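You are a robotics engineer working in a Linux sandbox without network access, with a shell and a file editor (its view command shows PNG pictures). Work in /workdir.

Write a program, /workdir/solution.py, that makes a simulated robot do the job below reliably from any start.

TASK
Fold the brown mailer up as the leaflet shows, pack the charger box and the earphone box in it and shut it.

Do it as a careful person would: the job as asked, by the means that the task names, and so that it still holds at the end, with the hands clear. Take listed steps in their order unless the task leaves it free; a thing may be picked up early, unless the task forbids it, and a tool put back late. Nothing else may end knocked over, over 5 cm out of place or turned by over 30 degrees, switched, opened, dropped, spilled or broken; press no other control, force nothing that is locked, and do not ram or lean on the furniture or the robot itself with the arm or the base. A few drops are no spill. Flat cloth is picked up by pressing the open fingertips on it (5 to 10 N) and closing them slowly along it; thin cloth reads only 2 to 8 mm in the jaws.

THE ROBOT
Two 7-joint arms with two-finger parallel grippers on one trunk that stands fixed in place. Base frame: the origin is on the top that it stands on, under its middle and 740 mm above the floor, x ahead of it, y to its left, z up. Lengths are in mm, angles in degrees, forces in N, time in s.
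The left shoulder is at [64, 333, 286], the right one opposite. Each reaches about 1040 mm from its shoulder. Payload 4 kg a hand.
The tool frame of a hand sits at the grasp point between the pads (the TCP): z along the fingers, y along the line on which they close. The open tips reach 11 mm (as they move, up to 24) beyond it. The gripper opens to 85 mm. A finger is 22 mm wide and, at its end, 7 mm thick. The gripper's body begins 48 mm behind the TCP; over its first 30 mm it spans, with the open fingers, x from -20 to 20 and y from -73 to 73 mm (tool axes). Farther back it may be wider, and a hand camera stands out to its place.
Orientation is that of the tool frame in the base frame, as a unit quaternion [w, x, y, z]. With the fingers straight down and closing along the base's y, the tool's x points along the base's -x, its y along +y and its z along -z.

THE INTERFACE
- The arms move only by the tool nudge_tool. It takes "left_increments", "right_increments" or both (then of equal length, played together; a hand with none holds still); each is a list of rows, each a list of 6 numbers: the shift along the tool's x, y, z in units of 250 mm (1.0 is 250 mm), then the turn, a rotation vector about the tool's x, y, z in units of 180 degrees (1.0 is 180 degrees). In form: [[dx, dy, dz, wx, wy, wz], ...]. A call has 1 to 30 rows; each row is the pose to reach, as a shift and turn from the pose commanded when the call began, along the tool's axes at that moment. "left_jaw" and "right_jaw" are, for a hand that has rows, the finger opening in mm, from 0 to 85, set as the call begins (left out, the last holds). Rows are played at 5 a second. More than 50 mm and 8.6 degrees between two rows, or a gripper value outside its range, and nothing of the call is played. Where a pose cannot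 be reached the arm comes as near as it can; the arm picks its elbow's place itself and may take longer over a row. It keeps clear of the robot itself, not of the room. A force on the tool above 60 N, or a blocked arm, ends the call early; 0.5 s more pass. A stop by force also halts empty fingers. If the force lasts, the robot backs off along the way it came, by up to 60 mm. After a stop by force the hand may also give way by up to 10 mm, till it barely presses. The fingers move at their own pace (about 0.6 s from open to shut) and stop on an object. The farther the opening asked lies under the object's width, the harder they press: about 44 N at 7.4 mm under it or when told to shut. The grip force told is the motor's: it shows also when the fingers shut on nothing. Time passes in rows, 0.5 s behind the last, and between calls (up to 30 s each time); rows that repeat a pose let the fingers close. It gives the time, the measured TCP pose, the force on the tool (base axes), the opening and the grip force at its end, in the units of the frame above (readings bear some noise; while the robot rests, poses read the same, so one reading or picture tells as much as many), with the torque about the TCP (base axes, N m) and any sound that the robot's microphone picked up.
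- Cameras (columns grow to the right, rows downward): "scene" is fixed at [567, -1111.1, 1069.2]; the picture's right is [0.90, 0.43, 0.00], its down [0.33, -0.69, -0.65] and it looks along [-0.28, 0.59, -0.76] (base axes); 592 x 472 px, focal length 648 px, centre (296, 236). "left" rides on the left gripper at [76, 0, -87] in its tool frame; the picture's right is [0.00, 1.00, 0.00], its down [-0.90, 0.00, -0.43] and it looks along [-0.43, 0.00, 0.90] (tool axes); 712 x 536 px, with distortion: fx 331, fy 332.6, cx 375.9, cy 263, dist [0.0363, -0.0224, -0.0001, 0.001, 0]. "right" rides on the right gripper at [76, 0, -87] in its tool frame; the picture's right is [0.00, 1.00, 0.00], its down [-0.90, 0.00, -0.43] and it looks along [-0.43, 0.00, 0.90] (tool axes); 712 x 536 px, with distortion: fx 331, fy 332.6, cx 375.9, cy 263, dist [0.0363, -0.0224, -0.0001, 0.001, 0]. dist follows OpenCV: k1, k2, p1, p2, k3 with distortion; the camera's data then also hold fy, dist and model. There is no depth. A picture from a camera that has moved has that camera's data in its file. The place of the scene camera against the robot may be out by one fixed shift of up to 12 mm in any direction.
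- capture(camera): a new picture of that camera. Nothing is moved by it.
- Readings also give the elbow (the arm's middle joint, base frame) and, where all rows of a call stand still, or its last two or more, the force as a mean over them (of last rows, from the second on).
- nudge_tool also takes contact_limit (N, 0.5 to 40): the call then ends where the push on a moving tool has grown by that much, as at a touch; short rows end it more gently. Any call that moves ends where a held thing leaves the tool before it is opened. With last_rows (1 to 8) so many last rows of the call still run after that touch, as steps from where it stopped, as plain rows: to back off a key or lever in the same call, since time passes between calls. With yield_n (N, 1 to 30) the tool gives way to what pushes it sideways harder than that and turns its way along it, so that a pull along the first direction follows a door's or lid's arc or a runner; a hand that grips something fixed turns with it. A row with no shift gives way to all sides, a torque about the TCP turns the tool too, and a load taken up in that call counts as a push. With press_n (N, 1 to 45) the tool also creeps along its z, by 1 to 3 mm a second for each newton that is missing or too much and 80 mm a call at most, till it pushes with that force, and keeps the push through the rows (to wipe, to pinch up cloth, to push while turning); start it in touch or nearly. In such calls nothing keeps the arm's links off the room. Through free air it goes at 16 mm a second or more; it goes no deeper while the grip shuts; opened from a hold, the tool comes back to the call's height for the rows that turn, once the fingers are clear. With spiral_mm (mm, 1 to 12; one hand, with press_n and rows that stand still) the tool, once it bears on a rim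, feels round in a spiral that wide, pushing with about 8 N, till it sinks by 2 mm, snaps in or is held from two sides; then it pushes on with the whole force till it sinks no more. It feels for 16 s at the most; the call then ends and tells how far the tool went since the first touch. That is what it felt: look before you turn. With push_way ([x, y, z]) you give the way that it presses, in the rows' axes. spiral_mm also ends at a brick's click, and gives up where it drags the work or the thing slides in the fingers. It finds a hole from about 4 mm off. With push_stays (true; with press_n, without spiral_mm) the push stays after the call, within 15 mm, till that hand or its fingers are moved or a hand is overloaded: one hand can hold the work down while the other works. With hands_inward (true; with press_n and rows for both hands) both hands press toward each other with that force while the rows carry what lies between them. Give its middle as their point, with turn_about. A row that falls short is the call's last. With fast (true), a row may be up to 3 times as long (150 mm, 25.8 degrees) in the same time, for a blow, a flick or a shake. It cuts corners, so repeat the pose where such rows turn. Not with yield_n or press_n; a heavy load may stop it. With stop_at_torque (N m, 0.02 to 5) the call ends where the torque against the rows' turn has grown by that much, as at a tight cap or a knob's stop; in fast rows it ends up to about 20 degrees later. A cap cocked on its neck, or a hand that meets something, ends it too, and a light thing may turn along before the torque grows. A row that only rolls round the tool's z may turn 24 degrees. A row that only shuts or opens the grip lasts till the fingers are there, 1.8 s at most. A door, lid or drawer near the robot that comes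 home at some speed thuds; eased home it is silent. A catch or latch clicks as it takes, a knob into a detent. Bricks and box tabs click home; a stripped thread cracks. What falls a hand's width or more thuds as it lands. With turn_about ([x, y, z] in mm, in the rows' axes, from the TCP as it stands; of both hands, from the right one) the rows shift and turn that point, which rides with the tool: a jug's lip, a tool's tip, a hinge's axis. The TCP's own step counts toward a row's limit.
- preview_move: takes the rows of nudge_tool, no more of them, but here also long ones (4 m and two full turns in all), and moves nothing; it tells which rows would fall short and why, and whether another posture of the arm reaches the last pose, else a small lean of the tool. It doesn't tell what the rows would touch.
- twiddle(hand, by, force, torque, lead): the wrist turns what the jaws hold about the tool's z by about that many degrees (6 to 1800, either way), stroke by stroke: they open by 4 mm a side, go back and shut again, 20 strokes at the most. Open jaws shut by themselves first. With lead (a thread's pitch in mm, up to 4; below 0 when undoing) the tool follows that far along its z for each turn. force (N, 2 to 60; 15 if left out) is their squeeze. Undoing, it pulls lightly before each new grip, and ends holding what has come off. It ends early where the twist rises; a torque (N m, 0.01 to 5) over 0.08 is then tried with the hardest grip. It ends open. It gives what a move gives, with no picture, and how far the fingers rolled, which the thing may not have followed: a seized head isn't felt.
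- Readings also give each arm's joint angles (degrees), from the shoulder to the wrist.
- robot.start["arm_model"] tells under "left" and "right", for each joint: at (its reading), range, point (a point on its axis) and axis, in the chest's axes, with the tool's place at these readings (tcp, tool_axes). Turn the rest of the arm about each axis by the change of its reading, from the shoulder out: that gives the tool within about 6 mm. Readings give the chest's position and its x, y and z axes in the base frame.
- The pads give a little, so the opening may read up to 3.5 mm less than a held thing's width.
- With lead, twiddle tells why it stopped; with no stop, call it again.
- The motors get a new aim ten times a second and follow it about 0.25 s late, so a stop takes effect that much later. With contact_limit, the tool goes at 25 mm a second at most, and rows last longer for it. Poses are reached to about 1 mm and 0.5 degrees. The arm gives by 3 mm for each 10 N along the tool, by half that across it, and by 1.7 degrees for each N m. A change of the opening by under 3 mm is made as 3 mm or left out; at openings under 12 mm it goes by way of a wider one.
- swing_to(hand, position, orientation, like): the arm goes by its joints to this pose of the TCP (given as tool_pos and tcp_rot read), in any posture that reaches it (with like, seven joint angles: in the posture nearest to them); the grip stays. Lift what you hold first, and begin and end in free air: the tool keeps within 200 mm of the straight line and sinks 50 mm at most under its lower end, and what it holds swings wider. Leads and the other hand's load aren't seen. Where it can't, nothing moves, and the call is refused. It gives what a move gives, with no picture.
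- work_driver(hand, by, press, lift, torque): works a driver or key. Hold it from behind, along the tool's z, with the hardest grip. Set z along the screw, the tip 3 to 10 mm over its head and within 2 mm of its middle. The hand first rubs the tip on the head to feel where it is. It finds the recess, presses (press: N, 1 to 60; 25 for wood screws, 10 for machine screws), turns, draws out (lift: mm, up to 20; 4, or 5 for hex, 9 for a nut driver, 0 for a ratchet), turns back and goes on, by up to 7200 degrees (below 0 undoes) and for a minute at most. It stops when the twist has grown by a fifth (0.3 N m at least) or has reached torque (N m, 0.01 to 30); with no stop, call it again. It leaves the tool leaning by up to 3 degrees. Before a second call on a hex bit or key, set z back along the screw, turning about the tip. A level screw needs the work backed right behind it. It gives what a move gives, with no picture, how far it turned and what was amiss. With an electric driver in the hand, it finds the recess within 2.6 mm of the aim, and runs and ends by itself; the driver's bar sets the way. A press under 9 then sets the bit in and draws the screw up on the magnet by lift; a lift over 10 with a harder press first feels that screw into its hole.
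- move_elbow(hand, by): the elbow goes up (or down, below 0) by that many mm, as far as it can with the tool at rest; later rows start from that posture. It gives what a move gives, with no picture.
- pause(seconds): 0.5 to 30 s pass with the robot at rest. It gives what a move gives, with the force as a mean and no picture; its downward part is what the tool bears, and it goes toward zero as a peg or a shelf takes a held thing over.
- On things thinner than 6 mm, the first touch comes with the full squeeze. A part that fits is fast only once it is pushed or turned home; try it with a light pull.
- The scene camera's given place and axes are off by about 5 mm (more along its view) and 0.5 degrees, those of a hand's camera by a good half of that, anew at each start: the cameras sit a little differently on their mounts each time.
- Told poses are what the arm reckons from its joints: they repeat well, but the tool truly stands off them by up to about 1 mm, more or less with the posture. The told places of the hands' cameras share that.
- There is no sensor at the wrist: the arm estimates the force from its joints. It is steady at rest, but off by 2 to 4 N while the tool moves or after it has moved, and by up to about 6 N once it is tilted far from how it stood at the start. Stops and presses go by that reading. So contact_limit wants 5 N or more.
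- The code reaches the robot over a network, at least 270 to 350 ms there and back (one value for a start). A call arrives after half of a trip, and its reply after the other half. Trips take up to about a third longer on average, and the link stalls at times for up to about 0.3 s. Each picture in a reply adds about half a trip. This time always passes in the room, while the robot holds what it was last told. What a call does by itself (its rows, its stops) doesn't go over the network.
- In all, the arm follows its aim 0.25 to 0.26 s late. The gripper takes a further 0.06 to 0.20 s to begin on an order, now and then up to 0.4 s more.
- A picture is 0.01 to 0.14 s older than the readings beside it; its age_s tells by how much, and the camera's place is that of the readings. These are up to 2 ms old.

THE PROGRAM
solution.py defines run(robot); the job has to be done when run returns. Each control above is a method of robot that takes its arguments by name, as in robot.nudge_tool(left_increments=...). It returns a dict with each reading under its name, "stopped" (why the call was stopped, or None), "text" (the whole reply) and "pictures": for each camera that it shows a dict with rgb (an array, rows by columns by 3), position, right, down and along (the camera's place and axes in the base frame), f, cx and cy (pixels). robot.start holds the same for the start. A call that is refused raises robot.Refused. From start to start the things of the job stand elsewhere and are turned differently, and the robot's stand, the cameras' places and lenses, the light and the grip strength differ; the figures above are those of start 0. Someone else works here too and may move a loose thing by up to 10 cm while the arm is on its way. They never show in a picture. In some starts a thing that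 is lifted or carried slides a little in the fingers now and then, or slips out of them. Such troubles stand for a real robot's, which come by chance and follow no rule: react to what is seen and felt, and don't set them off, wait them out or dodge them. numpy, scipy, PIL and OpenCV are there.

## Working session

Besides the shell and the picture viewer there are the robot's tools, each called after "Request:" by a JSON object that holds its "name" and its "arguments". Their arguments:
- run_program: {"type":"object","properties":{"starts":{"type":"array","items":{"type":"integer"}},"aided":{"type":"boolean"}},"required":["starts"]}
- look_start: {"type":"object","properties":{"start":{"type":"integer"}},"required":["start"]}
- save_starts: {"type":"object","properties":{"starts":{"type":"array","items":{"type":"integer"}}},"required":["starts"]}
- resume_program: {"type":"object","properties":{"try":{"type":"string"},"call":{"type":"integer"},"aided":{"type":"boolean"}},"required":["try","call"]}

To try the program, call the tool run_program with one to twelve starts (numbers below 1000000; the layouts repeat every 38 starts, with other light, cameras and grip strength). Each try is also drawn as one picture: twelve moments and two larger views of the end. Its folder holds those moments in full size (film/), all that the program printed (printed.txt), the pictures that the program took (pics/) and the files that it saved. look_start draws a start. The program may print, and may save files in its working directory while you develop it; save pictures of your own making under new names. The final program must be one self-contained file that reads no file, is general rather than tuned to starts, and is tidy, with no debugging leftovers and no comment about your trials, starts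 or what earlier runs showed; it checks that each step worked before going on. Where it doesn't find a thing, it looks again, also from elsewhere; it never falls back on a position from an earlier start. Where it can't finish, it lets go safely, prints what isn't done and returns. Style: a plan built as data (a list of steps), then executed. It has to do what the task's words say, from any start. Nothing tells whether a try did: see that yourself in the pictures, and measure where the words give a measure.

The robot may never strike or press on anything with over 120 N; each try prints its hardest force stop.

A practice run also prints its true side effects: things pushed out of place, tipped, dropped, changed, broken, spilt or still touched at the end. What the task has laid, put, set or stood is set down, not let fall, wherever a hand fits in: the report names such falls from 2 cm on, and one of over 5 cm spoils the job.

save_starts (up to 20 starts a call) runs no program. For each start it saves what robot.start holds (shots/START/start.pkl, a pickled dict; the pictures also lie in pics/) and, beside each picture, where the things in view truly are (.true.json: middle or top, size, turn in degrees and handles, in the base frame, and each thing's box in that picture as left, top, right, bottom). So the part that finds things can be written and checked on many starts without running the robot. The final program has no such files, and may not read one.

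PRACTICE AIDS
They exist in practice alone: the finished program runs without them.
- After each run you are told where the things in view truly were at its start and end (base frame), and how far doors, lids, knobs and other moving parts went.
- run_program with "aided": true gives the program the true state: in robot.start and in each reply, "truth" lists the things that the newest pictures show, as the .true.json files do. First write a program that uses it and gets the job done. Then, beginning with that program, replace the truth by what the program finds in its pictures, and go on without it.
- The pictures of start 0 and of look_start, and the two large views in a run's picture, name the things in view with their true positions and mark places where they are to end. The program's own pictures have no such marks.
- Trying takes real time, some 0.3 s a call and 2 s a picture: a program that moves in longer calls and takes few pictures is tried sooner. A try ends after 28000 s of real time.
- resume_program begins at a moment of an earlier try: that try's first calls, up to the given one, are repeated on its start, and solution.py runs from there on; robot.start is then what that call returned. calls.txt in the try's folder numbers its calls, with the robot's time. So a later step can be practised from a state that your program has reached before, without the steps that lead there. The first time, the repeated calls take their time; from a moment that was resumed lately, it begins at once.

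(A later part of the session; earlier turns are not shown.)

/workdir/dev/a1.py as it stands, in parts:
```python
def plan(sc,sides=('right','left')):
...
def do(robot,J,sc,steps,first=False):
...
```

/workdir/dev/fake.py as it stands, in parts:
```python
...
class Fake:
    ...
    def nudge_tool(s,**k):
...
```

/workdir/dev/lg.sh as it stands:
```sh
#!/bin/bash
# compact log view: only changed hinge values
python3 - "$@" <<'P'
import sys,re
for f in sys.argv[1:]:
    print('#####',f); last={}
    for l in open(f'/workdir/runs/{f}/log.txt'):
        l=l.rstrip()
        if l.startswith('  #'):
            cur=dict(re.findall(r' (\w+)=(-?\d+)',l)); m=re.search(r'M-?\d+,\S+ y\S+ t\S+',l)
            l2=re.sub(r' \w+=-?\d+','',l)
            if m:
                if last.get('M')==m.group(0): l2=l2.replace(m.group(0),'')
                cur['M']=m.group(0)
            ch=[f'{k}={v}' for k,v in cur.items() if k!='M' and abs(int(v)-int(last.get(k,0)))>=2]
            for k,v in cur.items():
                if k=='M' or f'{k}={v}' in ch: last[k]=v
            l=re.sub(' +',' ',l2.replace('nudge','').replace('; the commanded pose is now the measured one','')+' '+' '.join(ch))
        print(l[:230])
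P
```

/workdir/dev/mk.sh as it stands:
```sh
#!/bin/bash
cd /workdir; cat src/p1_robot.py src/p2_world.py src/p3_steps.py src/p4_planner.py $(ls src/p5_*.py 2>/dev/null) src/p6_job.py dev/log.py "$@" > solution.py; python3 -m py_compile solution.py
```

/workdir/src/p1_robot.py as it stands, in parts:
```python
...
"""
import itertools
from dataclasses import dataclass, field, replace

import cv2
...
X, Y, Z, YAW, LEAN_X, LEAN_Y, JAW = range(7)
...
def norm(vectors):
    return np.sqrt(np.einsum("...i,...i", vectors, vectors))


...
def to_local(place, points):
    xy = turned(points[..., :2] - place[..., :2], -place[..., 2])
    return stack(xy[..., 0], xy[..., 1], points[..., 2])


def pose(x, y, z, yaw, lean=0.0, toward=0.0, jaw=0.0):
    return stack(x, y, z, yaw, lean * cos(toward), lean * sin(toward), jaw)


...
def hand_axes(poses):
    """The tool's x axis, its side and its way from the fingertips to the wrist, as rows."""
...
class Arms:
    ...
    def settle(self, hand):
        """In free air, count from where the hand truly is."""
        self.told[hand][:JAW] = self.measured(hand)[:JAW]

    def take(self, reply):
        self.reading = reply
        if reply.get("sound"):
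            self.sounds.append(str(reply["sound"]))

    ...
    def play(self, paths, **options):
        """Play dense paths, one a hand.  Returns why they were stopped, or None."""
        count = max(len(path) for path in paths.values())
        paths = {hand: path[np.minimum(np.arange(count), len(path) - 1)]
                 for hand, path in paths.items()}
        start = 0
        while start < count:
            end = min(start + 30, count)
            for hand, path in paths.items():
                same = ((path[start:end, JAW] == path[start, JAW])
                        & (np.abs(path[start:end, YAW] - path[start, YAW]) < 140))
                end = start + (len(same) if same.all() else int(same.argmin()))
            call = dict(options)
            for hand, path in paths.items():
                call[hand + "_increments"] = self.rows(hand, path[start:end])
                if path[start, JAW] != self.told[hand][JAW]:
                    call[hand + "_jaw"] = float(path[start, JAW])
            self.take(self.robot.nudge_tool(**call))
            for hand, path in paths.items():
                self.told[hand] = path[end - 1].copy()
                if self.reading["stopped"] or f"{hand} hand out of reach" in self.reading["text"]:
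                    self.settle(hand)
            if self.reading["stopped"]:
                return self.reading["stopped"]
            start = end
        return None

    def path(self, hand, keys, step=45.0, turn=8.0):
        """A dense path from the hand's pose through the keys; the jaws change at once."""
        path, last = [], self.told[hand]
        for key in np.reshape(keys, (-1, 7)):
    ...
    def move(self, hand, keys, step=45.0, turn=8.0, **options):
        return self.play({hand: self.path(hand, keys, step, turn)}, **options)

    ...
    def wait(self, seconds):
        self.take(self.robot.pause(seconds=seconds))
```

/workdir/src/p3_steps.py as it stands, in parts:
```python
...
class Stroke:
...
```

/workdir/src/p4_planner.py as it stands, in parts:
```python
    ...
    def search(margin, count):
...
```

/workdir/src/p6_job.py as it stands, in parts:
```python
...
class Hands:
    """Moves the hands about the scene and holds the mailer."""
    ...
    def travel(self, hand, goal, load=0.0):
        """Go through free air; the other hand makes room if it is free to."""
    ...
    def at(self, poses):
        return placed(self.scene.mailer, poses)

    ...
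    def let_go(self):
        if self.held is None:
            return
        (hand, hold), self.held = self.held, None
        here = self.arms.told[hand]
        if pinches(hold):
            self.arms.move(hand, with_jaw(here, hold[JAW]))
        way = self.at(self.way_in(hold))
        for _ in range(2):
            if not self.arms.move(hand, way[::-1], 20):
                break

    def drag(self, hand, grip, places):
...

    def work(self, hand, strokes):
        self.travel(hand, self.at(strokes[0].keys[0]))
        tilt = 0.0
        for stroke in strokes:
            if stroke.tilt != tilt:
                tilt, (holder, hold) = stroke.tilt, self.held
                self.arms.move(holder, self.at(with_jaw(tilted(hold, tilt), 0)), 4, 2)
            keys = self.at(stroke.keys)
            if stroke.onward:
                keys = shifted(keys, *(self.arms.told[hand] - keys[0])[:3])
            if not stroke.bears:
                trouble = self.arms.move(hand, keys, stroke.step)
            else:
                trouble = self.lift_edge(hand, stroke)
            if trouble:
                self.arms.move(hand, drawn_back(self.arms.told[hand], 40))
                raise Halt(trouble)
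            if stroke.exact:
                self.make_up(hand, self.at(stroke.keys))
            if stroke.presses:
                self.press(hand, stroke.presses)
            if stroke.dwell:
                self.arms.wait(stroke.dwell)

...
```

Request:
{"name": "resume_program", "arguments": {"try": "028_start6", "call": 91, "aided": true}}

```text
start 6: the program ran to its end; ended at 693 s after 188 calls; force stops 0; side effects: ml box left side is still touched; ml box left inner is still touched; picture: runs/038_start6/film.png
truly, at the start (base frame, mm): brown mailer middle [224.0, 64.0, 2.0], turned 57.0 degrees; charger box middle [18.0, -229.0, 10.0], turned 14.0 degrees; brown mailer inside top [221.0, 67.0, 3.0], turned 57.0 degrees; earphone box middle [182.0, 334.0, 9.0], turned 122.0 degrees; brown mailer right inner wall middle [332.0, 231.0, 2.0], turned to 0.0 degrees (shut 90.0, open 0.0); brown mailer right wall top middle [314.0, 203.0, 2.0], turned to 0.0 degrees (shut 90.0, open 0.0); brown mailer right outer wall middle [295.0, 173.0, 2.0], turned to -0.0 degrees (shut 90.0, open 0.0); brown mailer front wall middle [297.0, 17.0, 2.0], turned to 0.0 degrees (shut 90.0, open 0.0); brown mailer right front ear middle [362.0, 118.0, 2.0], turned to -0.0 degrees (shut 90.0, open 0.0); brown mailer right back ear middle [216.0, 212.0, 2.0], turned to 0.0 degrees (shut 90.0, open 0.0); brown mailer left front ear middle [231.0, -83.0, 2.0], turned to -0.0 degrees (shut 90.0, open 0.0); brown mailer left outer wall middle [153.0, -45.0, 2.0], turned to -0.0 degrees (shut 90.0, open 0.0); brown mailer right lid wing middle [137.0, 252.0, 2.0], turned to 0.0 degrees (shut 90.0, open 0.0); brown mailer left wall top middle [134.0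, -74.0, 2.0], turned to 0.0 degrees (shut 90.0, open 0.0); brown mailer back wall middle [150.0, 112.0, 2.0], turned to -0.0 degrees (shut 90.0, open 0.0); brown mailer left inner wall middle [115.0, -103.0, 2.0], turned to 0.0 degrees (shut 90.0, open 0.0)
truly, at the end (base frame, mm): brown mailer middle [282.0, -242.0, 4.0], turned 91.0 degrees; charger box middle [279.0, 561.0, 10.0], turned -30.0 degrees; earphone box middle [79.0, 560.0, 9.0], turned 0.0 degrees; brown mailer left wall top middle [283.0, -337.0, 70.0], turned to 82.1 degrees (shut 90.0, open 0.0); brown mailer left inner wall middle [283.0, -321.0, 42.0], turned to 73.9 degrees (shut 90.0, open 0.0); brown mailer left front ear middle [314.0, -336.0, 36.0], turned to 89.4 degrees (shut 90.0, open 0.0); brown mailer left outer wall middle [283.0, -340.0, 38.0], turned to 88.4 degrees (shut 90.0, open 0.0); brown mailer right wall top middle [281.0, -145.0, 64.0], turned to 92.8 degrees (shut 90.0, open 0.0); brown mailer right inner wall middle [281.0, -150.0, 33.0], turned to 86.5 degrees (shut 90.0, open 0.0); brown mailer right outer wall middle [281.0, -143.0, 33.0], turned to 89.6 degrees (shut 90.0, open 0.0); brown mailer left lid wing middle [228.0, -350.0, 125.0], turned to 0.5 degrees (shut 90.0, open 0.0); brown mailer front wall middle [338.0, -241.0, 35.0], turned to 91.1 degrees (shut 90.0, open 0.0); brown mailer right lid wing middle [225.0, -129.0, 120.0], turned to -0.2 degrees (shut 90.0, open 0.0); brown mailer back wall middle [226.0, -242.0, 36.0], turned to 90.5 degrees (shut 90.0, open 0.0); brown mailer lid middle [227.0, -240.0, 122.0], turned to 0.2 degrees (shut 90.0, open 0.0); brown mailer tuck flap middle [247.0, -237.0, 197.0], turned to 42.8 degrees (shut 90.0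, open 0.0)
truly, parts that move: brown mailer right inner wall turns from 90 (shut) to 0 (open) degrees: 0 at the start, 0 to 109.5 on the way, 86.5 at the end; brown mailer right wall top turns from 90 (shut) to 0 (open) degrees: 0 at the start, -0.7 to 95 on the way, 92.8 at the end; brown mailer right outer wall turns from 90 (shut) to 0 (open) degrees: -0 at the start, -0 to 90.4 on the way, 89.6 at the end; brown mailer front wall turns from 90 (shut) to 0 (open) degrees: 0 at the start, 0 to 92.5 on the way, 91.1 at the end; brown mailer right front ear turns from 90 (shut) to 0 (open) degrees: -0 at the start, -11.9 to 154.5 on the way, 89.5 at the end; brown mailer right back ear turns from 90 (shut) to 0 (open) degrees: 0 at the start, -13.3 to 149.2 on the way, 89.5 at the end; brown mailer left front ear turns from 90 (shut) to 0 (open) degrees: -0 at the start, -11.9 to 143.1 on the way, 89.4 at the end; brown mailer left outer wall turns from 90 (shut) to 0 (open) degrees: -0 at the start, -0.1 to 90.4 on the way, 88.4 at the end
HALT right back ear the left hand doesn't hold the earphone box
HALT left side stopped in row 1 (right hand): the held thing left the tool; the commanded pose is now the measured one
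```

```bash
cd /workdir; dev/lg.sh 038_start6 | grep -v move_ | sed -n '/earphone box/,$p' | sed 's/ g0.0//; s/lag\[/[/' | cut -c1-170 | tail -n +18
```

```text
 #45 380s L9 g48.8 l[0 2 0] r[0 0 0] 
 #46 381s L1 g74.8 l[0 2 -1] r[0 0 0] 
 #47 382s L3 g74.8 l[-1 1 -4] r[-1 0 0] 
 drag left [  0.  -56.5  26.    0.    0.    0.   34. ] [240. -80. -15.]
 #49 388s L19 g34.8 l[0 1 -1] r[-1 0 0] 
 #50 393s L19 g34.8 l[0 3 0] r[-1 0 0] 
 #51 395s L7 g34.8 l[0 4 0] r[-1 0 0] 
 #53 399s L5 g34.8 l[1 1 1] r[-1 0 0] 
 #54 400s L1 g2.9 l[1 2 1] r[-1 0 0] M279,-36,2 y-164 t0 F=90
 #55 403s R6 l[1 2 1] r[0 -1 0] [-1.2 -1.3 0.1] B=86
 #56 408s L24 g2.9 l[-1 4 0] r[0 -1 0] M242,-78,2 y-21 t0 
 #57 410s L1 g2.9 l[-1 2 -1] r[0 -1 0] M241,-80,2 y-15 t0 
 room 26.9 right hold [-52.  -56.5  26.  180.  -12.   -0.   34. ] way [138.  108.4  16.  -25.   38.    0.    0. ]
 #59 412s L1 g34.1 l[-1 2 -2] r[0 -1 0] M240,-80,2 y-15 t0 F=87
 #60 414s L6 g34.1 l[0 1 -1] r[0 -1 0] 
 #61 418s L18 g34.1 l[1 2 -2] r[0 -1 0] 
 #62 420s L5 g34.1 l[2 0 -1] r[0 -1 0] 
 #63 422s L5 g34.1 l[0 1 1] r[0 -1 0] 
 #64 424s L1 g2.9 l[0 1 0] r[0 -1 0] M240,-79,2 y-15 t0 B=84 F=89
 work
 #67 428s R12 l[0 1 0] r[0 -1 -1] 
 #68 429s R4 l[0 1 0] r[0 -1 0] 
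 #69 434s R19 l[-1 1 0] r[1 -2 -1] M239,-78,2 y-14 t0 B=78 Rbe=149
 #70 437s pause l[0 1 0] r[1 -2 -1] M239,-78,2 y-15 t0 
 #71 440s R13 l[0 1 -1] r[0 -1 -2] M240,-79,2 y-15 t0 Rbe=84
== right front ear
 room 42.7 right hold [-52.  -56.5  26.  180.  -12.   -0.   34. ] way [ 138. -109.   27.  315.   18.    0.    0.]
 work
 #76 444s R4 l[1 1 -2] r[0 0 -1] 
 #77 446s R4 l[1 0 -2] r[0 -1 0] [-0.9 1.2 0.7] 
 #78 450s R18 l[0 0 0] r[2 0 -1] [-1.1 0.3 1.2] Rfe=154
 #79 453s pause l[0 -1 0] r[2 0 -1] 
 #80 456s R9 l[0 0 -1] r[0 0 -1] Rfe=87
== right side
 room 15.0 right hold [-52.  -56.5  26.  180.  -24.   -0.   34. ] way [120.  47. 128. -90.  28.   0.   0.]
 #83 458s L1 g34.1 l[0 0 -1] r[0 0 -1] F=87
 #84 460s L6 g34.1 l[0 1 -2] r[0 0 -1] 
 #85 462s L2 g34.1 l[0 2 -3] r[0 0 -1] 
 #86 464s L5 g34.1 l[0 2 0] r[0 0 -1] 
 #87 465s L1 g2.9 l[2 1 0] r[0 -1 -1] F=89
 work
 #90 468s R6 l[1 0 -2] r[0 -1 -1] 
 #91 471s R10 l[1 2 -2] r[0 -1 -2] 
 #92 473s R6 l[1 1 -2] r[0 1 0] M240,-80,3 y-16 t2 B=92 F=91 Lid=6 Rw=7
 #93 475s pause l[1 0 -3] r[0 1 0] 
 #94 478s R10 l[0 1 -2] r[0 -1 -2] M240,-79,2 y-15 t0 B=87 F=89 Lid=1 Rw=1
 #95 480s R8 l[0 1 -1] r[0 -1 0] B=85
 #96 483s L4 g2.9 l[2 2 -2] r[1 -1 0] M240,-79,15 y-15 t7 Lo=5
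 #97 485s R6 l[0 2 -2] r[2 -1 -1] M239,-79,15 y-15 t7 Ro=3
 #98 487s L4 g2.9 l[-1 1 1] r[1 -1 -2] M240,-79,2 y-15 t1 Ri=6 Ro=11 Rt=6
 #99 494s R29 l[2 1 1] r[-2 -2 1] M241,-78,2 y-15 t0 B=83 Rbe=89 Rfe=89 Ri=59 Ro=90 Rt=88
 #100 498s pause l[2 1 1] r[-2 -2 1] 
 #101 501s R11 l[1 1 2] r[0 -1 -1] Rbe=84 Rfe=87 Ri=29 Ro=41 Rt=47
 #102 504s R12 l[1 1 1] r[0 -1 -1] 
 #103 506s R6 l[0 -1 1] r[2 3 0] M239,-83,4 y-17 t3 [-0.8 -1.6 -0.3] B=91 F=92 Rbe=87
 #104 508s pause l[0 -1 1] r[2 3 0] 
 #105 511s R10 l[0 1 0] r[0 0 -1] M240,-79,2 y-15 t0 B=89 F=90
 #106 513s R6 g53.7 l[0 1 1] r[0 0 -1] Rbe=84
 #107 518s R19 g51.9 l[-4 2 0] r[2 -1 5] M238,-80,2 y-15 t0 B=86 Rbe=90 Rfe=90 Ri=55 Ro=90 Rt=84
 #108 520s R1 g37.6 l[-1 2 1] r[0 -1 0] M240,-79,2 y-15 t0 Ri=65 Rt=89
 #109 521s R1 g26.4 l[-1 1 -2] r[-1 -2 8] [ 1.9 -0.6 1.1] Ri=78 Rt=85
 #110 523s R1 g9.2 l[1 1 0] r[-1 0 -1] Ri=109 Rt=70
 #111 525s R6 g29.9 l[0 1 0] r[0 -1 -1] Ri=103 Rt=76
 #112 527s R3 l[1 3 3] r[0 0 0] Ri=98 Rt=81
 #113 528s R3 l[3 1 1] r[-2 0 19] M241,-79,2 y-15 t0 [-1.3 -2.1 -6.7] Ri=91 Rt=88
 #114 530s R3 l[3 2 1] r[-1 -1 39] [ -2.9 -3.5 -12.6] Ri=85 Rt=95
 #115 531s R4 l[2 2 2] r[0 0 0] M240,-79,2 y-15 t0 B=88
== left back ear
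 drag right [  0.  -56.5  26.    0.   24.    0.   34. ] [ 280. -240.   90.]
 #118 534s L1 g34.1 l[0 1 0] r[0 0 0] [0.1 0.6 1.6] 
 #119 536s L6 g34.1 l[0 1 -2] r[0 0 0] 
 #120 540s R13 g34.1 l[0 1 -2] r[0 -1 -1] 
 #122 545s R5 g34.1 l[0 0 -2] r[0 0 -1] 
 #123 546s R1 g2.9 l[0 0 -2] r[0 0 -1] 
 #124 552s L20 g34.1 l[0 1 0] r[0 0 -1] 
 #125 554s L4 g34.1 l[0 0 0] r[0 0 -1] [-0.8 0.4 1.2] Rt=93
 #126 558s R18 g2.9 l[0 0 0] r[0 -1 0] M280,-240,2 y90 t0 
 room 29.1 right hold [ 52.  -56.5  26.    0.   12.    0.   34. ] way [-138.  105.   16.  180.  -45.    0.    0.]
 #128 560s R1 g34.1 l[-1 0 0] r[0 -1 0] 
 #129 562s R6 g34.1 l[0 0 0] r[-1 -1 1] 
 #130 566s R13 g34.1 l[0 0 0] r[-1 0 0] 
 #132 573s L14 g34.1 l[0 1 -2] r[0 -1 0] [ 2.6 -0.9 -0.2] 
 #134 577s L5 g34.1 l[0 0 0] r[0 -1 0] 
 #135 578s L1 g2.9 l[0 0 0] r[0 -1 0] M281,-240,2 y90 t0 
 work
 #138 583s R14 l[0 2 0] r[0 -2 0] 
 #140 586s R4 l[0 2 0] r[0 -1 -1] 
 #141 591s R18 l[0 0 0] r[1 -1 0] M280,-240,2 y90 t0 [-1. 0.8 0.5] Lbe=155
 #142 594s pause l[0 1 0] r[1 -1 -1] M280,-239,2 y90 t0 
 #143 597s R13 l[0 0 0] r[0 -1 -2] M281,-240,2 y90 t0 Lbe=88
== left front ear
 room 38.1 right hold [ 52.  -56.5  26.    0.   12.    0.   34. ] way [-138.  -106.3   27.   135.     0.   -18.     0. ]
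 work
 #148 602s R10 l[0 0 0] r[0 0 0] 
 #150 605s R4 l[0 0 0] r[0 0 0] 
 #151 610s R17 l[2 4 -1] r[-4 -5 2] M286,-239,2 y92 t0 [ 2.2 1.1 -1.9] Lfe=143
 #152 613s pause l[2 4 -1] r[-4 -5 2] 
 #153 615s R9 l[1 0 -1] r[0 -1 -2] M281,-240,2 y90 t0 Lfe=81
== left side
 room 29.6 right hold [ 52.  -56.5  26.    0.   24.    0.   34. ] way [-120.   47.  128.  -90.  -28.    0.    0.]
 #156 618s L1 g34.1 l[1 0 -2] r[0 -1 -2] 
 #157 620s L6 g34.1 l[0 0 -2] r[0 -1 -2] 
 #158 621s L2 g34.1 l[0 -1 -2] r[0 -1 -2] 
 #159 623s L5 g34.1 l[0 1 -2] r[0 -1 -2] [1.3 0. 0.9] 
 #160 624s L1 g2.9 l[0 1 -2] r[0 -1 -2] 
 work
 #163 630s R18 l[0 -1 0] r[0 -1 0] 
 #165 634s R10 l[0 0 0] r[0 -1 -2] 
 #166 636s R6 l[1 3 0] r[-3 -3 -1] M283,-240,3 y91 t1 B=91 Lid=6 Lw=8
 #167 638s pause l[2 3 0] r[-3 -3 -1] 
 #168 641s R10 l[0 2 0] r[-1 0 0] M281,-240,2 y90 t0 Lid=1 Lw=1
 #169 644s R8 l[0 1 -1] r[0 0 0] 
 #170 645s L4 g2.9 l[0 2 -2] r[0 0 0] M280,-239,16 y90 t7 [ 1.2 -0.1 0.8] 
 #171 647s R6 l[0 5 -2] r[0 -3 -1] M281,-237,14 y90 t6 Li=2 Lt=2
 #172 650s L4 g2.9 l[-1 3 0] r[0 -2 -2] M281,-241,2 y90 t0 Li=6 Lo=12 Lt=7
 #173 656s R29 l[-1 0 1] r[0 1 0] [ 0.5 -1. -0.9] Lfe=89 Li=46 Lo=90 Lt=98
 #174 660s pause l[0 0 1] r[0 0 0] 
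 #175 663s R11 l[0 0 2] r[0 0 0] Lfe=85 Li=23 Lo=42 Lt=53
 #176 666s R12 l[0 1 2] r[0 -1 -2] 
 #177 668s R6 l[3 3 1] r[-3 -3 0] M288,-241,3 y92 t1 Lid=3
 #178 670s pause l[3 4 2] r[-3 -2 0] 
 #179 673s R10 l[1 2 1] r[0 -1 -1] M281,-241,2 y90 t0 Lid=1
 #180 675s R6 g53.7 l[1 2 1] r[0 -1 -1] 
 #181 680s R19 g53.9 l[0 0 2] r[0 -4 5] M281,-240,2 y90 t0 Lbe=90 Lfe=90 Li=38 Lo=90 Lt=98
 #182 681s R1 g38.7 l[0 1 0] r[0 -1 0] Li=53
 #183 683s R1 g24.0 l[0 1 0] r[0 -2 0] M281,-241,2 y90 t0 stopped in row 1 (right hand): the held thing left the tool Li=83 Lt=82
 #184 685s R1 g24.4 l[0 1 0] r[0 -1 -1] M282,-242,5 y91 t2 stopped in row 1 (right hand): the held thing left the tool Li=74 Lo=88
HALT stopped in row 1 (right hand): the held thing left the tool; the commanded pose is now the measured one
 #185 686s L1 g34.1 l[0 1 0] r[0 -1 -1] M282,-242,4 y91 t1 
 #186 688s L6 g34.1 l[0 1 -3] r[0 -1 -1] [ 1.6 -0.4 -0.6] 
```

View /workdir/runs/038_start6/film.png

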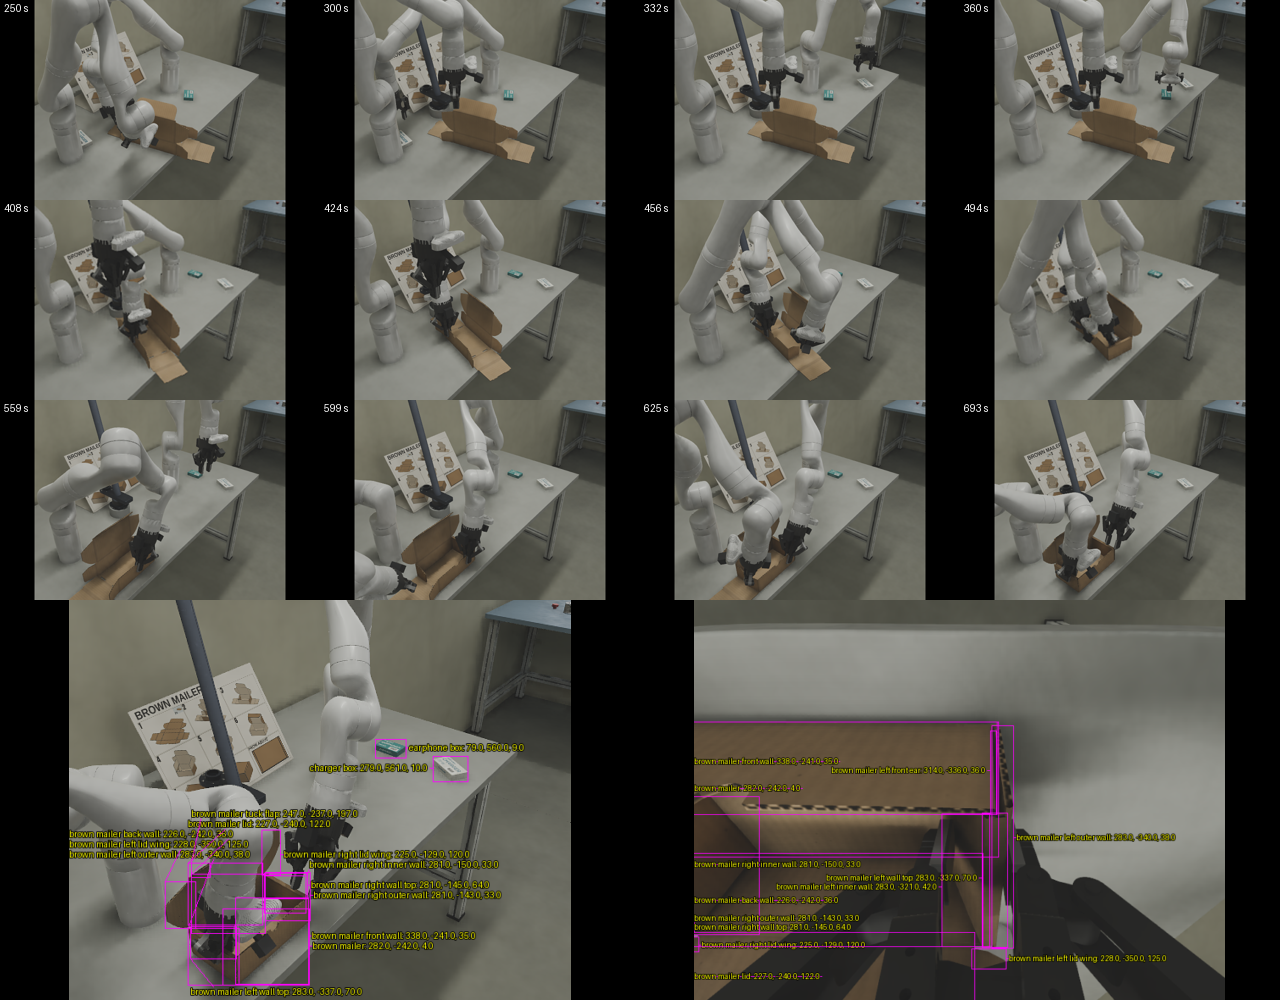

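```bash
cd /workdir; tail -22 runs/038_start6/calls.txt; python3 - <<'E'
s=open('src/p1_robot.py').read()
old=s[s.index("            self.take(self.robot.nudge_tool(**call))"):s.index("        return None\n\n    def path")]
new='''            self.take(self.robot.nudge_tool(**call))
            stopped = self.reading["stopped"]
            for hand, path in paths.items():
                self.told[hand] = path[end - 1].copy()
                if stopped or f"{hand} hand out of reach" in self.reading["text"]:
                    self.settle(hand)
            brushed = re.search(r"row (\\d+) \\((\\w+) hand\\): the held thing left", stopped or "")
            if brushed and self.told[brushed[2]][JAW] > 0 and excuses:
                end, excuses = start + int(brushed[1]) - 1, excuses - 1
            elif stopped:
                return stopped
            start = end
'''
s=s.replace(old,new).replace("        start = 0\n        while start < count:","        start, excuses = 0, 5     # parted fingers that brush the card are taken to lose it\n        while start < count:")
s=s.replace("import itertools\n","import itertools\nimport re\n")
open('src/p1_robot.py','w').write(s)
E
sed -n '/def play/,/def path/p' src/p1_robot.py
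```

```text
258 638.3 s pause
259 641.2 s nudge_tool
260 643.6 s nudge_tool
261 645.2 s nudge_tool
262 647.3 s nudge_tool
263 649.7 s nudge_tool
264 656.3 s nudge_tool
265 660.1 s pause
266 663.2 s nudge_tool
267 666.4 s nudge_tool
268 668.5 s nudge_tool
269 670.3 s pause
270 673.1 s nudge_tool
271 675.1 s nudge_tool
272 679.7 s nudge_tool
273 681.2 s nudge_tool
274 683.3 s nudge_tool
275 684.8 s nudge_tool
276 686.2 s nudge_tool
277 688.3 s nudge_tool
278 688.6 s capture
279 692.6 s pause
    def play(self, paths, **options):
        """Play dense paths, one a hand.  Returns why they were stopped, or None."""
        count = max(len(path) for path in paths.values())
        paths = {hand: path[np.minimum(np.arange(count), len(path) - 1)]
                 for hand, path in paths.items()}
        start, excuses = 0, 5     # parted fingers that brush the card are taken to lose it
        while start < count:
            end = min(start + 30, count)
            for hand, path in paths.items():
                same = ((path[start:end, JAW] == path[start, JAW])
                        & (np.abs(path[start:end, YAW] - path[start, YAW]) < 140))
                end = start + (len(same) if same.all() else int(same.argmin()))
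            call = dict(options)
            for hand, path in paths.items():
                call[hand + "_increments"] = self.rows(hand, path[start:end])
                if path[start, JAW] != self.told[hand][JAW]:
                    call[hand + "_jaw"] = float(path[start, JAW])
            self.take(self.robot.nudge_tool(**call))
            stopped = self.reading["stopped"]
            for hand, path in paths.items():
                self.told[hand] = path[end - 1].copy()
                if stopped or f"{hand} hand out of reach" in self.reading["text"]:
                    self.settle(hand)
            brushed = re.search(r"row (\d+) \((\w+) hand\): the held thing left", stopped or "")
            if brushed and self.told[brushed[2]][JAW] > 0 and excuses:
                end, excuses = start + int(brushed[1]) - 1, excuses - 1
            elif stopped:
                return stopped
            start = end
        return None

    def path(self, hand, keys, step=45.0, turn=8.0):
```

```bash
cd /workdir; python3 - <<'E'
s=open('src/p1_robot.py').read()
s=s.replace('''                end, excuses = start + int(brushed[1]) - 1, excuses - 1
            elif stopped:
''','''                rest = {hand: self.path(hand, path[start + int(brushed[1]) - 1:])
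                        for hand, path in paths.items()}
                return self.play(rest, excuses - 1, **options)
            if stopped:
''').replace('''        start, excuses = 0, 5     # parted fingers that brush the card are taken to lose it
''','''        start = 0
''').replace('''    def play(self, paths, **options):
        """Play dense paths, one a hand.  Returns why they were stopped, or None."""''','''    def play(self, paths, excuses=4, **options):
        """Play dense paths, one a hand.  Returns why they were stopped, or None.

        The robot also stops where parted fingers merely part from the card; that is excused.
        """''')
open('src/p1_robot.py','w').write(s)
s=open('src/p6_job.py').read()
s=s.replace('''        for _ in range(2):
            if not self.arms.move(hand, way[::-1], 20):
                break
''','''        self.arms.move(hand, way[::-1], 20)
''')
s=s.replace('''    def work(self, hand, strokes):
        self.travel(hand, self.at(strokes[0].keys[0]))
        tilt = 0.0
''','''    def work(self, hand, strokes):
        self.travel(hand, self.at(strokes[0].keys[0]))
        self.strike(hand, strokes)

    def strike(self, hand, strokes):
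        tilt = 0.0
''')
open('src/p6_job.py','w').write(s)
E
cat > dev/a4.py <<'E'
def finish_left(robot):
    robot,J,sc,a=attach(robot,6)
    sc.mailer=np.array([281,-240,90.]); sc.boxes={'charger box':np.array([279,561,-30.]),'earphone box':np.array([79,560,0.])}
    steps=plan(sc); s=[x for x in steps if x.name=='left side'][0]; sc.folds=s.before
    J.held=('left',np.array([52,-56.5,26,0,24,0,34.]))
    a.told['right'][JAW]=38
    here=to_local(sc.mailer,a.told['right'][:3]); 
    way=min(s.ways,key=lambda w:norm(hand_axes(J.at(w[-6].keys[-2]))-hand_axes(a.told['right'])).sum())
    J.strike('right',[Stroke(way[-6].keys[-1]),*way[-5:]]); sc.folds=s.after; truth_look(J,robot,('scene','right'))
    return robot,J,sc,a,steps[steps.index(s)+1:]
def run(robot):
    robot,J,sc,a,steps=finish_left(robot)
    do(robot,J,sc,steps)
    J.let_go(); robot.capture(camera='scene'); a.wait(10); a.wait(10)
E
cat > /tmp/t16.py <<'E'
exec(open('/workdir/dev/fake.py').read())
exec(open('/workdir/dev/a1.py').read())
exec(open('/workdir/dev/a4.py').read())
def log(*a): print(*a)
def truth_look(*a): pass
def attach(r,k):
    J=Hands(r); sc=J.scene; sc.table,sc.leaflet,sc.mailer=map(np.array,((10,100,90.),(-250,150,90.),(281,-240,90.)))
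    J.check_grip=lambda *a:None; r.truth=[]; a=J.arms
    a.move('left',[pose(330,0,300,0),J.at(np.array([52,-56.5,26,0,24,0,0.]))]); a.move('right',[pose(330,-400,300,0),J.at(pose(-82,-6,10,-90,14,-90,38))])
    return r,J,sc,a
r=Fake(6); r.capture=lambda **k:None
t=time.time(); run(r); print(time.time()-t,r.n,r.rows)
E
python3 /tmp/t16.py
```

```text
Traceback (most recent call last):
  File "/tmp/t16.py", line 12, in <module>
    t=time.time(); run(r); print(time.time()-t,r.n,r.rows)
                   ~~~^^^
  File "<string>", line 12, in run
  File "<string>", line 8, in finish_left
  File "<string>", line 8, in <lambda>
IndexError: index -2 is out of bounds for axis 0 with size 1
```

```bash
cd /workdir; sed -i 's/w\[-6\]/w[-5]/; s/way\[-6\].keys\[-1\]),\*way\[-5:\]/way[-5].keys[-1]),*way[-4:]/' dev/a4.py; python3 /tmp/t16.py; dev/mk.sh dev/a0.py dev/a1.py dev/a4.py
```

```text
== left wing
 room 40.1 right hold [ 52.  -56.5  26.    0.   24.    0.   34. ] way [-135.9  105.   116.   180.   -38.     0.     0. ]
 work
== right wing
 room 20.2 left hold [  0.  -56.5  26.  180.  -24.   -0.   34. ] way [135.9 105.  116.    0.   30.    0.    0. ]
 work
== charger box
 room [[  10.7    0.8   19.4]
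 [-165.4 -163.2 -171.7]]
 work
 room box earphone box [800. 202.   0.] -90.0
== earphone box
 drag right [  0.  -56.5  26.    0.   24.    0.   34. ] [ 280. -240.  120.]
 room [[  31.5   40.4   18.7]
 [-181.2 -184.4 -180.7]]
 work
== shut
 room 28.8 left hold [-62.   69.6  42.   90.  -34.6  20.    0. ] way [-62.   34.8 208.8 180.   20.    0.    0. ]
 work
   short -0.0
58.94287610054016 81 597
```

Request:
{"name": "resume_program", "arguments": {"try": "038_start6", "call": 273, "aided": true}}

```text
start 6: the program ran to its end; ended at 992 s after 119 calls; force stops 0; side effects: ml box flap is still touched; picture: runs/039_start6/film.png
truly, at the start (base frame, mm): brown mailer middle [224.0, 64.0, 2.0], turned 57.0 degrees; charger box middle [18.0, -229.0, 10.0], turned 14.0 degrees; brown mailer inside top [221.0, 67.0, 3.0], turned 57.0 degrees; earphone box middle [182.0, 334.0, 9.0], turned 122.0 degrees; brown mailer right inner wall middle [332.0, 231.0, 2.0], turned to 0.0 degrees (shut 90.0, open 0.0); brown mailer right wall top middle [314.0, 203.0, 2.0], turned to 0.0 degrees (shut 90.0, open 0.0); brown mailer right outer wall middle [295.0, 173.0, 2.0], turned to -0.0 degrees (shut 90.0, open 0.0); brown mailer front wall middle [297.0, 17.0, 2.0], turned to 0.0 degrees (shut 90.0, open 0.0); brown mailer right front ear middle [362.0, 118.0, 2.0], turned to -0.0 degrees (shut 90.0, open 0.0); brown mailer right back ear middle [216.0, 212.0, 2.0], turned to 0.0 degrees (shut 90.0, open 0.0); brown mailer left front ear middle [231.0, -83.0, 2.0], turned to -0.0 degrees (shut 90.0, open 0.0); brown mailer left outer wall middle [153.0, -45.0, 2.0], turned to -0.0 degrees (shut 90.0, open 0.0); brown mailer right lid wing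 middle [137.0, 252.0, 2.0], turned to 0.0 degrees (shut 90.0, open 0.0); brown mailer left wall top middle [134.0, -74.0, 2.0], turned to 0.0 degrees (shut 90.0, open 0.0); brown mailer back wall middle [150.0, 112.0, 2.0], turned to -0.0 degrees (shut 90.0, open 0.0); brown mailer left inner wall middle [115.0, -103.0, 2.0], turned to 0.0 degrees (shut 90.0, open 0.0)
truly, at the end (base frame, mm): brown mailer middle [257.0, -240.0, 2.0], turned 133.0 degrees; charger box middle [214.0, -195.0, 13.0], turned 45.0 degrees; earphone box middle [271.0, -262.0, 12.0], turned 43.0 degrees; brown mailer tuck flap middle [261.0, -235.0, 168.0], turned to 70.0 degrees (shut 90.0, open 0.0); brown mailer left lid wing middle [303.0, -314.0, 109.0], turned to 91.8 degrees (shut 90.0, open 0.0); brown mailer lid middle [228.0, -267.0, 116.0], turned to 20.8 degrees (shut 90.0, open 0.0); brown mailer left back ear middle [298.0, -331.0, 32.0], turned to 89.5 degrees (shut 90.0, open 0.0); brown mailer left wall top middle [322.0, -309.0, 64.0], turned to 93.0 degrees (shut 90.0, open 0.0); brown mailer front wall middle [298.0, -201.0, 33.0], turned to 89.5 degrees (shut 90.0, open 0.0); brown mailer left outer wall middle [324.0, -311.0, 33.0], turned to 89.6 degrees (shut 90.0, open 0.0); brown mailer left inner wall middle [319.0, -306.0, 33.0], turned to 86.3 degrees (shut 90.0, open 0.0); brown mailer back wall middle [215.0, -279.0, 33.0], turned to 88.7 degrees (shut 90.0, open 0.0); brown mailer right lid wing middle [184.0, -189.0, 109.0], turned to 90.9 degrees (shut 90.0, open 0.0); brown mailer right outer wall middle [189.0, -168.0, 33.0], turned to 89.6 degrees (shut 90.0, open 0.0)
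truly, parts that move: brown mailer right inner wall turns from 90 (shut) to 0 (open) degrees: 0 at the start, 0 to 109.5 on the way, 86.6 at the end; brown mailer right wall top turns from 90 (shut) to 0 (open) degrees: 0 at the start, -0.7 to 95 on the way, 92.7 at the end; brown mailer right outer wall turns from 90 (shut) to 0 (open) degrees: -0 at the start, -0 to 90.4 on the way, 89.6 at the end; brown mailer front wall turns from 90 (shut) to 0 (open) degrees: 0 at the start, 0 to 92.5 on the way, 89.5 at the end; brown mailer right front ear turns from 90 (shut) to 0 (open) degrees: -0 at the start, -11.9 to 154.5 on the way, 89.5 at the end; brown mailer right back ear turns from 90 (shut) to 0 (open) degrees: 0 at the start, -13.3 to 149.2 on the way, 89.5 at the end; brown mailer left front ear turns from 90 (shut) to 0 (open) degrees: -0 at the start, -11.9 to 143.1 on the way, 89.5 at the end; brown mailer left outer wall turns from 90 (shut) to 0 (open) degrees: -0 at the start, -0.1 to 90.4 on the way, 89.6 at the end
```

```bash
cd /workdir; dev/lg.sh 039_start6 | grep -v move_ | sed 's/ g0.0//; s/lag\[/[/' | cut -c1-170; grep -c . runs/039_start6/calls.txt
```

```text
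##### 039_start6
 #4 699s R1 g25.5 l[2 2 0] r[-1 -1 2] M282,-241,2 y91 t0 [-0.3 -0.7 -1.7] B=90 F=90 Lfe=89 Li=77 Lo=89 Lt=86 Ri=86 Ro=89 Rt=93 T=42
 #5 700s R1 g9.7 l[2 3 0] r[0 -2 6] M282,-241,2 y90 t0 [-0.2 0.3 -2.5] Li=108 Lt=72
 #6 703s R6 g30.4 l[0 2 0] r[0 0 -1] M281,-241,2 y90 t0 Li=99 Lt=80
 #7 704s R3 l[1 0 -1] r[0 0 0] 
 #8 706s R3 l[-1 0 1] r[1 0 15] [-3. -1.4 -6.6] Li=91 Lt=88
 #9 707s R3 l[-1 0 1] r[3 -1 36] [ -5.5 -2. -14.1] Li=86 Lt=94
 #10 709s R4 l[0 0 0] r[0 -1 -1] 
== left wing
 room 40.2 right hold [ 52.  -56.5  26.    0.   24.    0.   34. ] way [-135.9  105.   116.   180.   -38.     0.     0. ]
 work
 #15 745s R14 l[-1 0 1] r[1 0 0] [ 0.3 -2.3 -0.4] 
 #17 749s R4 l[1 2 0] r[0 0 -1] 
 #18 754s R22 l[0 2 0] r[1 -2 -1] M280,-240,2 y90 t0 Lw=155
 #19 763s pause l[0 1 0] r[1 -2 -1] 
 #20 766s R13 l[0 0 0] r[1 -1 -2] M281,-241,2 y90 t0 Lw=92
== right wing
 room 20.2 left hold [  0.  -56.5  26.  180.  -24.   -0.   34. ] way [135.9 105.  116.    0.   30.    0.    0. ]
 #23 769s L1 g34.1 l[0 0 0] r[1 -1 -2] Rbe=89
 #24 771s L6 g34.1 l[0 0 -1] r[1 -1 -2] 
 #25 773s R7 g34.1 l[0 0 -1] r[0 -3 0] 
 #27 778s R5 g34.1 l[0 0 -1] r[0 -1 0] 
 #28 780s R1 g2.9 l[0 0 -1] r[0 -1 0] M281,-240,2 y90 t0 
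 work
 #31 784s L10 l[0 0 -4] r[0 -1 -1] Rfe=89
 #32 785s L4 l[0 1 -2] r[0 -1 -1] 
 #33 790s L20 l[1 4 0] r[0 -2 -2] Rw=155
 #34 799s pause l[1 4 0] r[0 -2 0] Lid=-2 Rw=153
 #35 802s L13 l[0 0 -2] r[0 -1 0] Rw=91
== charger box
 room [[  10.7    0.8   19.4]
 [-165.4 -163.2 -171.7]]
 work
 #41 806s R1 g34.1 l[0 0 -2] r[0 -1 0] Lbe=89
 #42 808s R6 g34.1 l[0 0 -2] r[0 -1 -2] 
 #43 812s L15 g74.4 l[0 0 0] r[0 -1 -1] 
 #46 816s L8 g74.4 l[-1 3 0] r[0 0 -1] 
 #47 818s L1 g51.9 l[-1 3 2] r[0 -1 -1] 
 #48 820s L5 g51.9 l[-1 1 -2] r[0 -1 -1] 
 #49 822s R6 g34.1 l[-1 1 -2] r[0 0 0] 
 #51 829s L18 g51.9 l[-1 0 0] r[0 -1 0] M281,-256,2 y89 t0 [ 1.6 0.3 -1.6] 
 #52 830s L1 g51.9 l[-1 0 0] r[0 -1 0] [ 1.6 1.3 -0.2] 
 #53 832s L5 g51.9 l[0 0 0] r[0 -1 0] 
 #54 836s L14 g51.9 l[4 6 23] r[0 -1 0] [ -8.4 0.3 -14.4] 
 #55 838s L1 g60.1 l[-1 2 0] r[0 -1 0] [ -8.1 0.4 -14.4] 
 #56 840s L3 g60.1 l[-2 0 0] r[0 -1 0] M281,-255,2 y89 t0 
 #57 844s L15 l[0 1 1] r[0 -1 0] 
 #58 846s L7 l[0 0 -2] r[0 -1 0] [-0.3 -1.3 0.6] 
 room box charger box [61.  -0.9  0. ] -88.0
 room box earphone box [811.4 216.2   0. ] -89.0
== earphone box
 drag right [  0.  -56.5  26.    0.   24.    0.   34. ] [ 280. -240.  120.]
 #61 855s L10 l[2 0 -1] r[0 -1 0] [ 0.8 -0.5 2.5] 
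 #62 860s R19 g34.1 l[2 0 -1] r[0 -1 0] 
 #63 862s R6 g34.1 l[2 0 -1] r[0 -1 0] 
 #65 865s R5 g34.1 l[2 0 0] r[0 -1 0] 
 #66 867s R1 g2.9 l[2 0 -1] r[0 -1 1] 
 #67 869s L5 l[-2 0 0] r[-1 -1 3] M282,-254,2 y89 t0 
 #68 871s R6 g2.9 l[-1 0 0] r[0 -1 0] M280,-239,2 y120 t0 
 room [[  31.5   40.4   18.7]
 [-181.2 -184.4 -180.7]]
 work
 #73 874s R1 g34.1 l[-1 0 0] r[0 -1 0] M280,-240,2 y120 t0 
 #74 876s R6 g34.1 l[-1 0 0] r[-1 -1 0] 
 #75 879s L10 g74.4 l[0 1 0] r[-1 -1 0] [ 2.7 1.6 -2. ] 
 #79 886s L8 g74.4 l[-2 0 0] r[-1 -1 0] 
 #80 888s L1 g48.8 l[-2 0 0] r[-1 -1 0] 
 #81 889s L5 g48.8 l[0 1 -1] r[-1 -1 0] 
 #82 894s R16 g34.1 l[0 1 -1] r[-1 0 0] 
 #84 901s L21 g48.8 l[0 1 0] r[-1 -1 0] [-1. -1.3 -1.6] 
 #85 903s L1 g48.8 l[0 3 0] r[-1 -1 0] [1. 1.5 0.9] 
 #86 904s L5 g48.8 l[0 0 -1] r[-1 -1 0] 
 #87 908s L14 g48.8 l[0 0 1] r[-1 -1 0] 
 #88 909s L1 g57.6 l[0 0 -1] r[-1 -1 0] 
 #89 911s L3 g57.6 l[-1 1 -1] r[-1 -1 0] 
 #90 913s L7 g57.6 l[0 0 -1] r[-1 -1 0] 
 room box charger box [60.9 -0.5  0. ] -88.0
 room box earphone box [-25.3   4.2   0. ] -90.0
== shut
 room 28.8 left hold [-62.   69.6  42.   90.  -34.6  20.    0. ] way [-62.   34.8 208.8 180.   20.    0.    0. ]
 #93 919s R19 l[0 0 -1] r[0 -2 0] 
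 #94 922s R9 l[0 0 -1] r[0 -1 -1] 
 #96 926s R6 l[0 0 -1] r[0 -1 -2] 
 work
 #99 930s L13 l[0 0 -1] r[0 -1 -2] [ 0.1 -1.8 -0.4] 
 #100 932s L3 l[0 2 -1] r[0 -1 -2] 
 #101 937s L21 l[0 4 3] r[-2 -1 -1] M278,-240,2 y119 t0 [-3.1 -1.6 -1.5] Lid=52 T=96
   short 4.2
 #102 938s L1 l[1 5 2] r[-2 -1 -1] [-3.5 -1.7 -1. ] T=102
   short 0.0
 #103 940s L7 l[1 0 2] r[-2 -2 -1] [-3. -1. -1.3] Lid=59
 #104 943s L9 l[3 2 0] r[-1 -1 -1] M269,-235,6 y128 t5 [-1.5 -0.1 -1.3] Lid=19 T=77
 #105 945s L9 l[5 14 17] r[-6 -8 -1] M269,-235,8 y128 t7 [ -4.3 -2.3 -12.4] B=86 Lid=44 T=109
 #106 946s L2 l[7 14 20] r[-6 -9 -1] M269,-235,7 y128 t6 [ -5.5 -1.4 -14.4] 
 #107 948s L2 l[9 14 21] r[-6 -9 -1] M269,-236,7 y128 t5 [ -7.1 -1.2 -16.1] B=84 Lid=46 T=107
 #108 949s L2 l[9 14 24] r[-6 -10 -1] M268,-236,6 y129 t5 [ -7.5 -0.5 -18.6] 
 #109 950s L2 l[10 15 26] r[-6 -10 -1] M267,-236,5 y129 t4 [ -8. -0.5 -20.8] 
 #110 951s L2 l[11 15 29] r[-6 -10 -1] M267,-236,5 y129 t3 [ -9.1 0.1 -23.1] 
 #111 952s L1 l[11 16 31] r[-5 -10 -1] M266,-237,4 y129 t3 [-10. 0.3 -24.9] 
 #112 963s pause l[11 17 29] r[-6 -12 -1] M263,-238,3 y131 t2 Lid=48 T=105
 #113 966s L9 l[0 0 -2] r[0 -2 -1] M258,-237,2 y134 t0 B=88 Lid=19 T=73
 #116 969s R8 l[0 0 -2] r[1 -2 -1] M257,-239,2 y133 t0 T=70
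 #118 981s pause l[0 0 -2] r[1 -2 -1] M257,-240,2 y133 t0 
392
```

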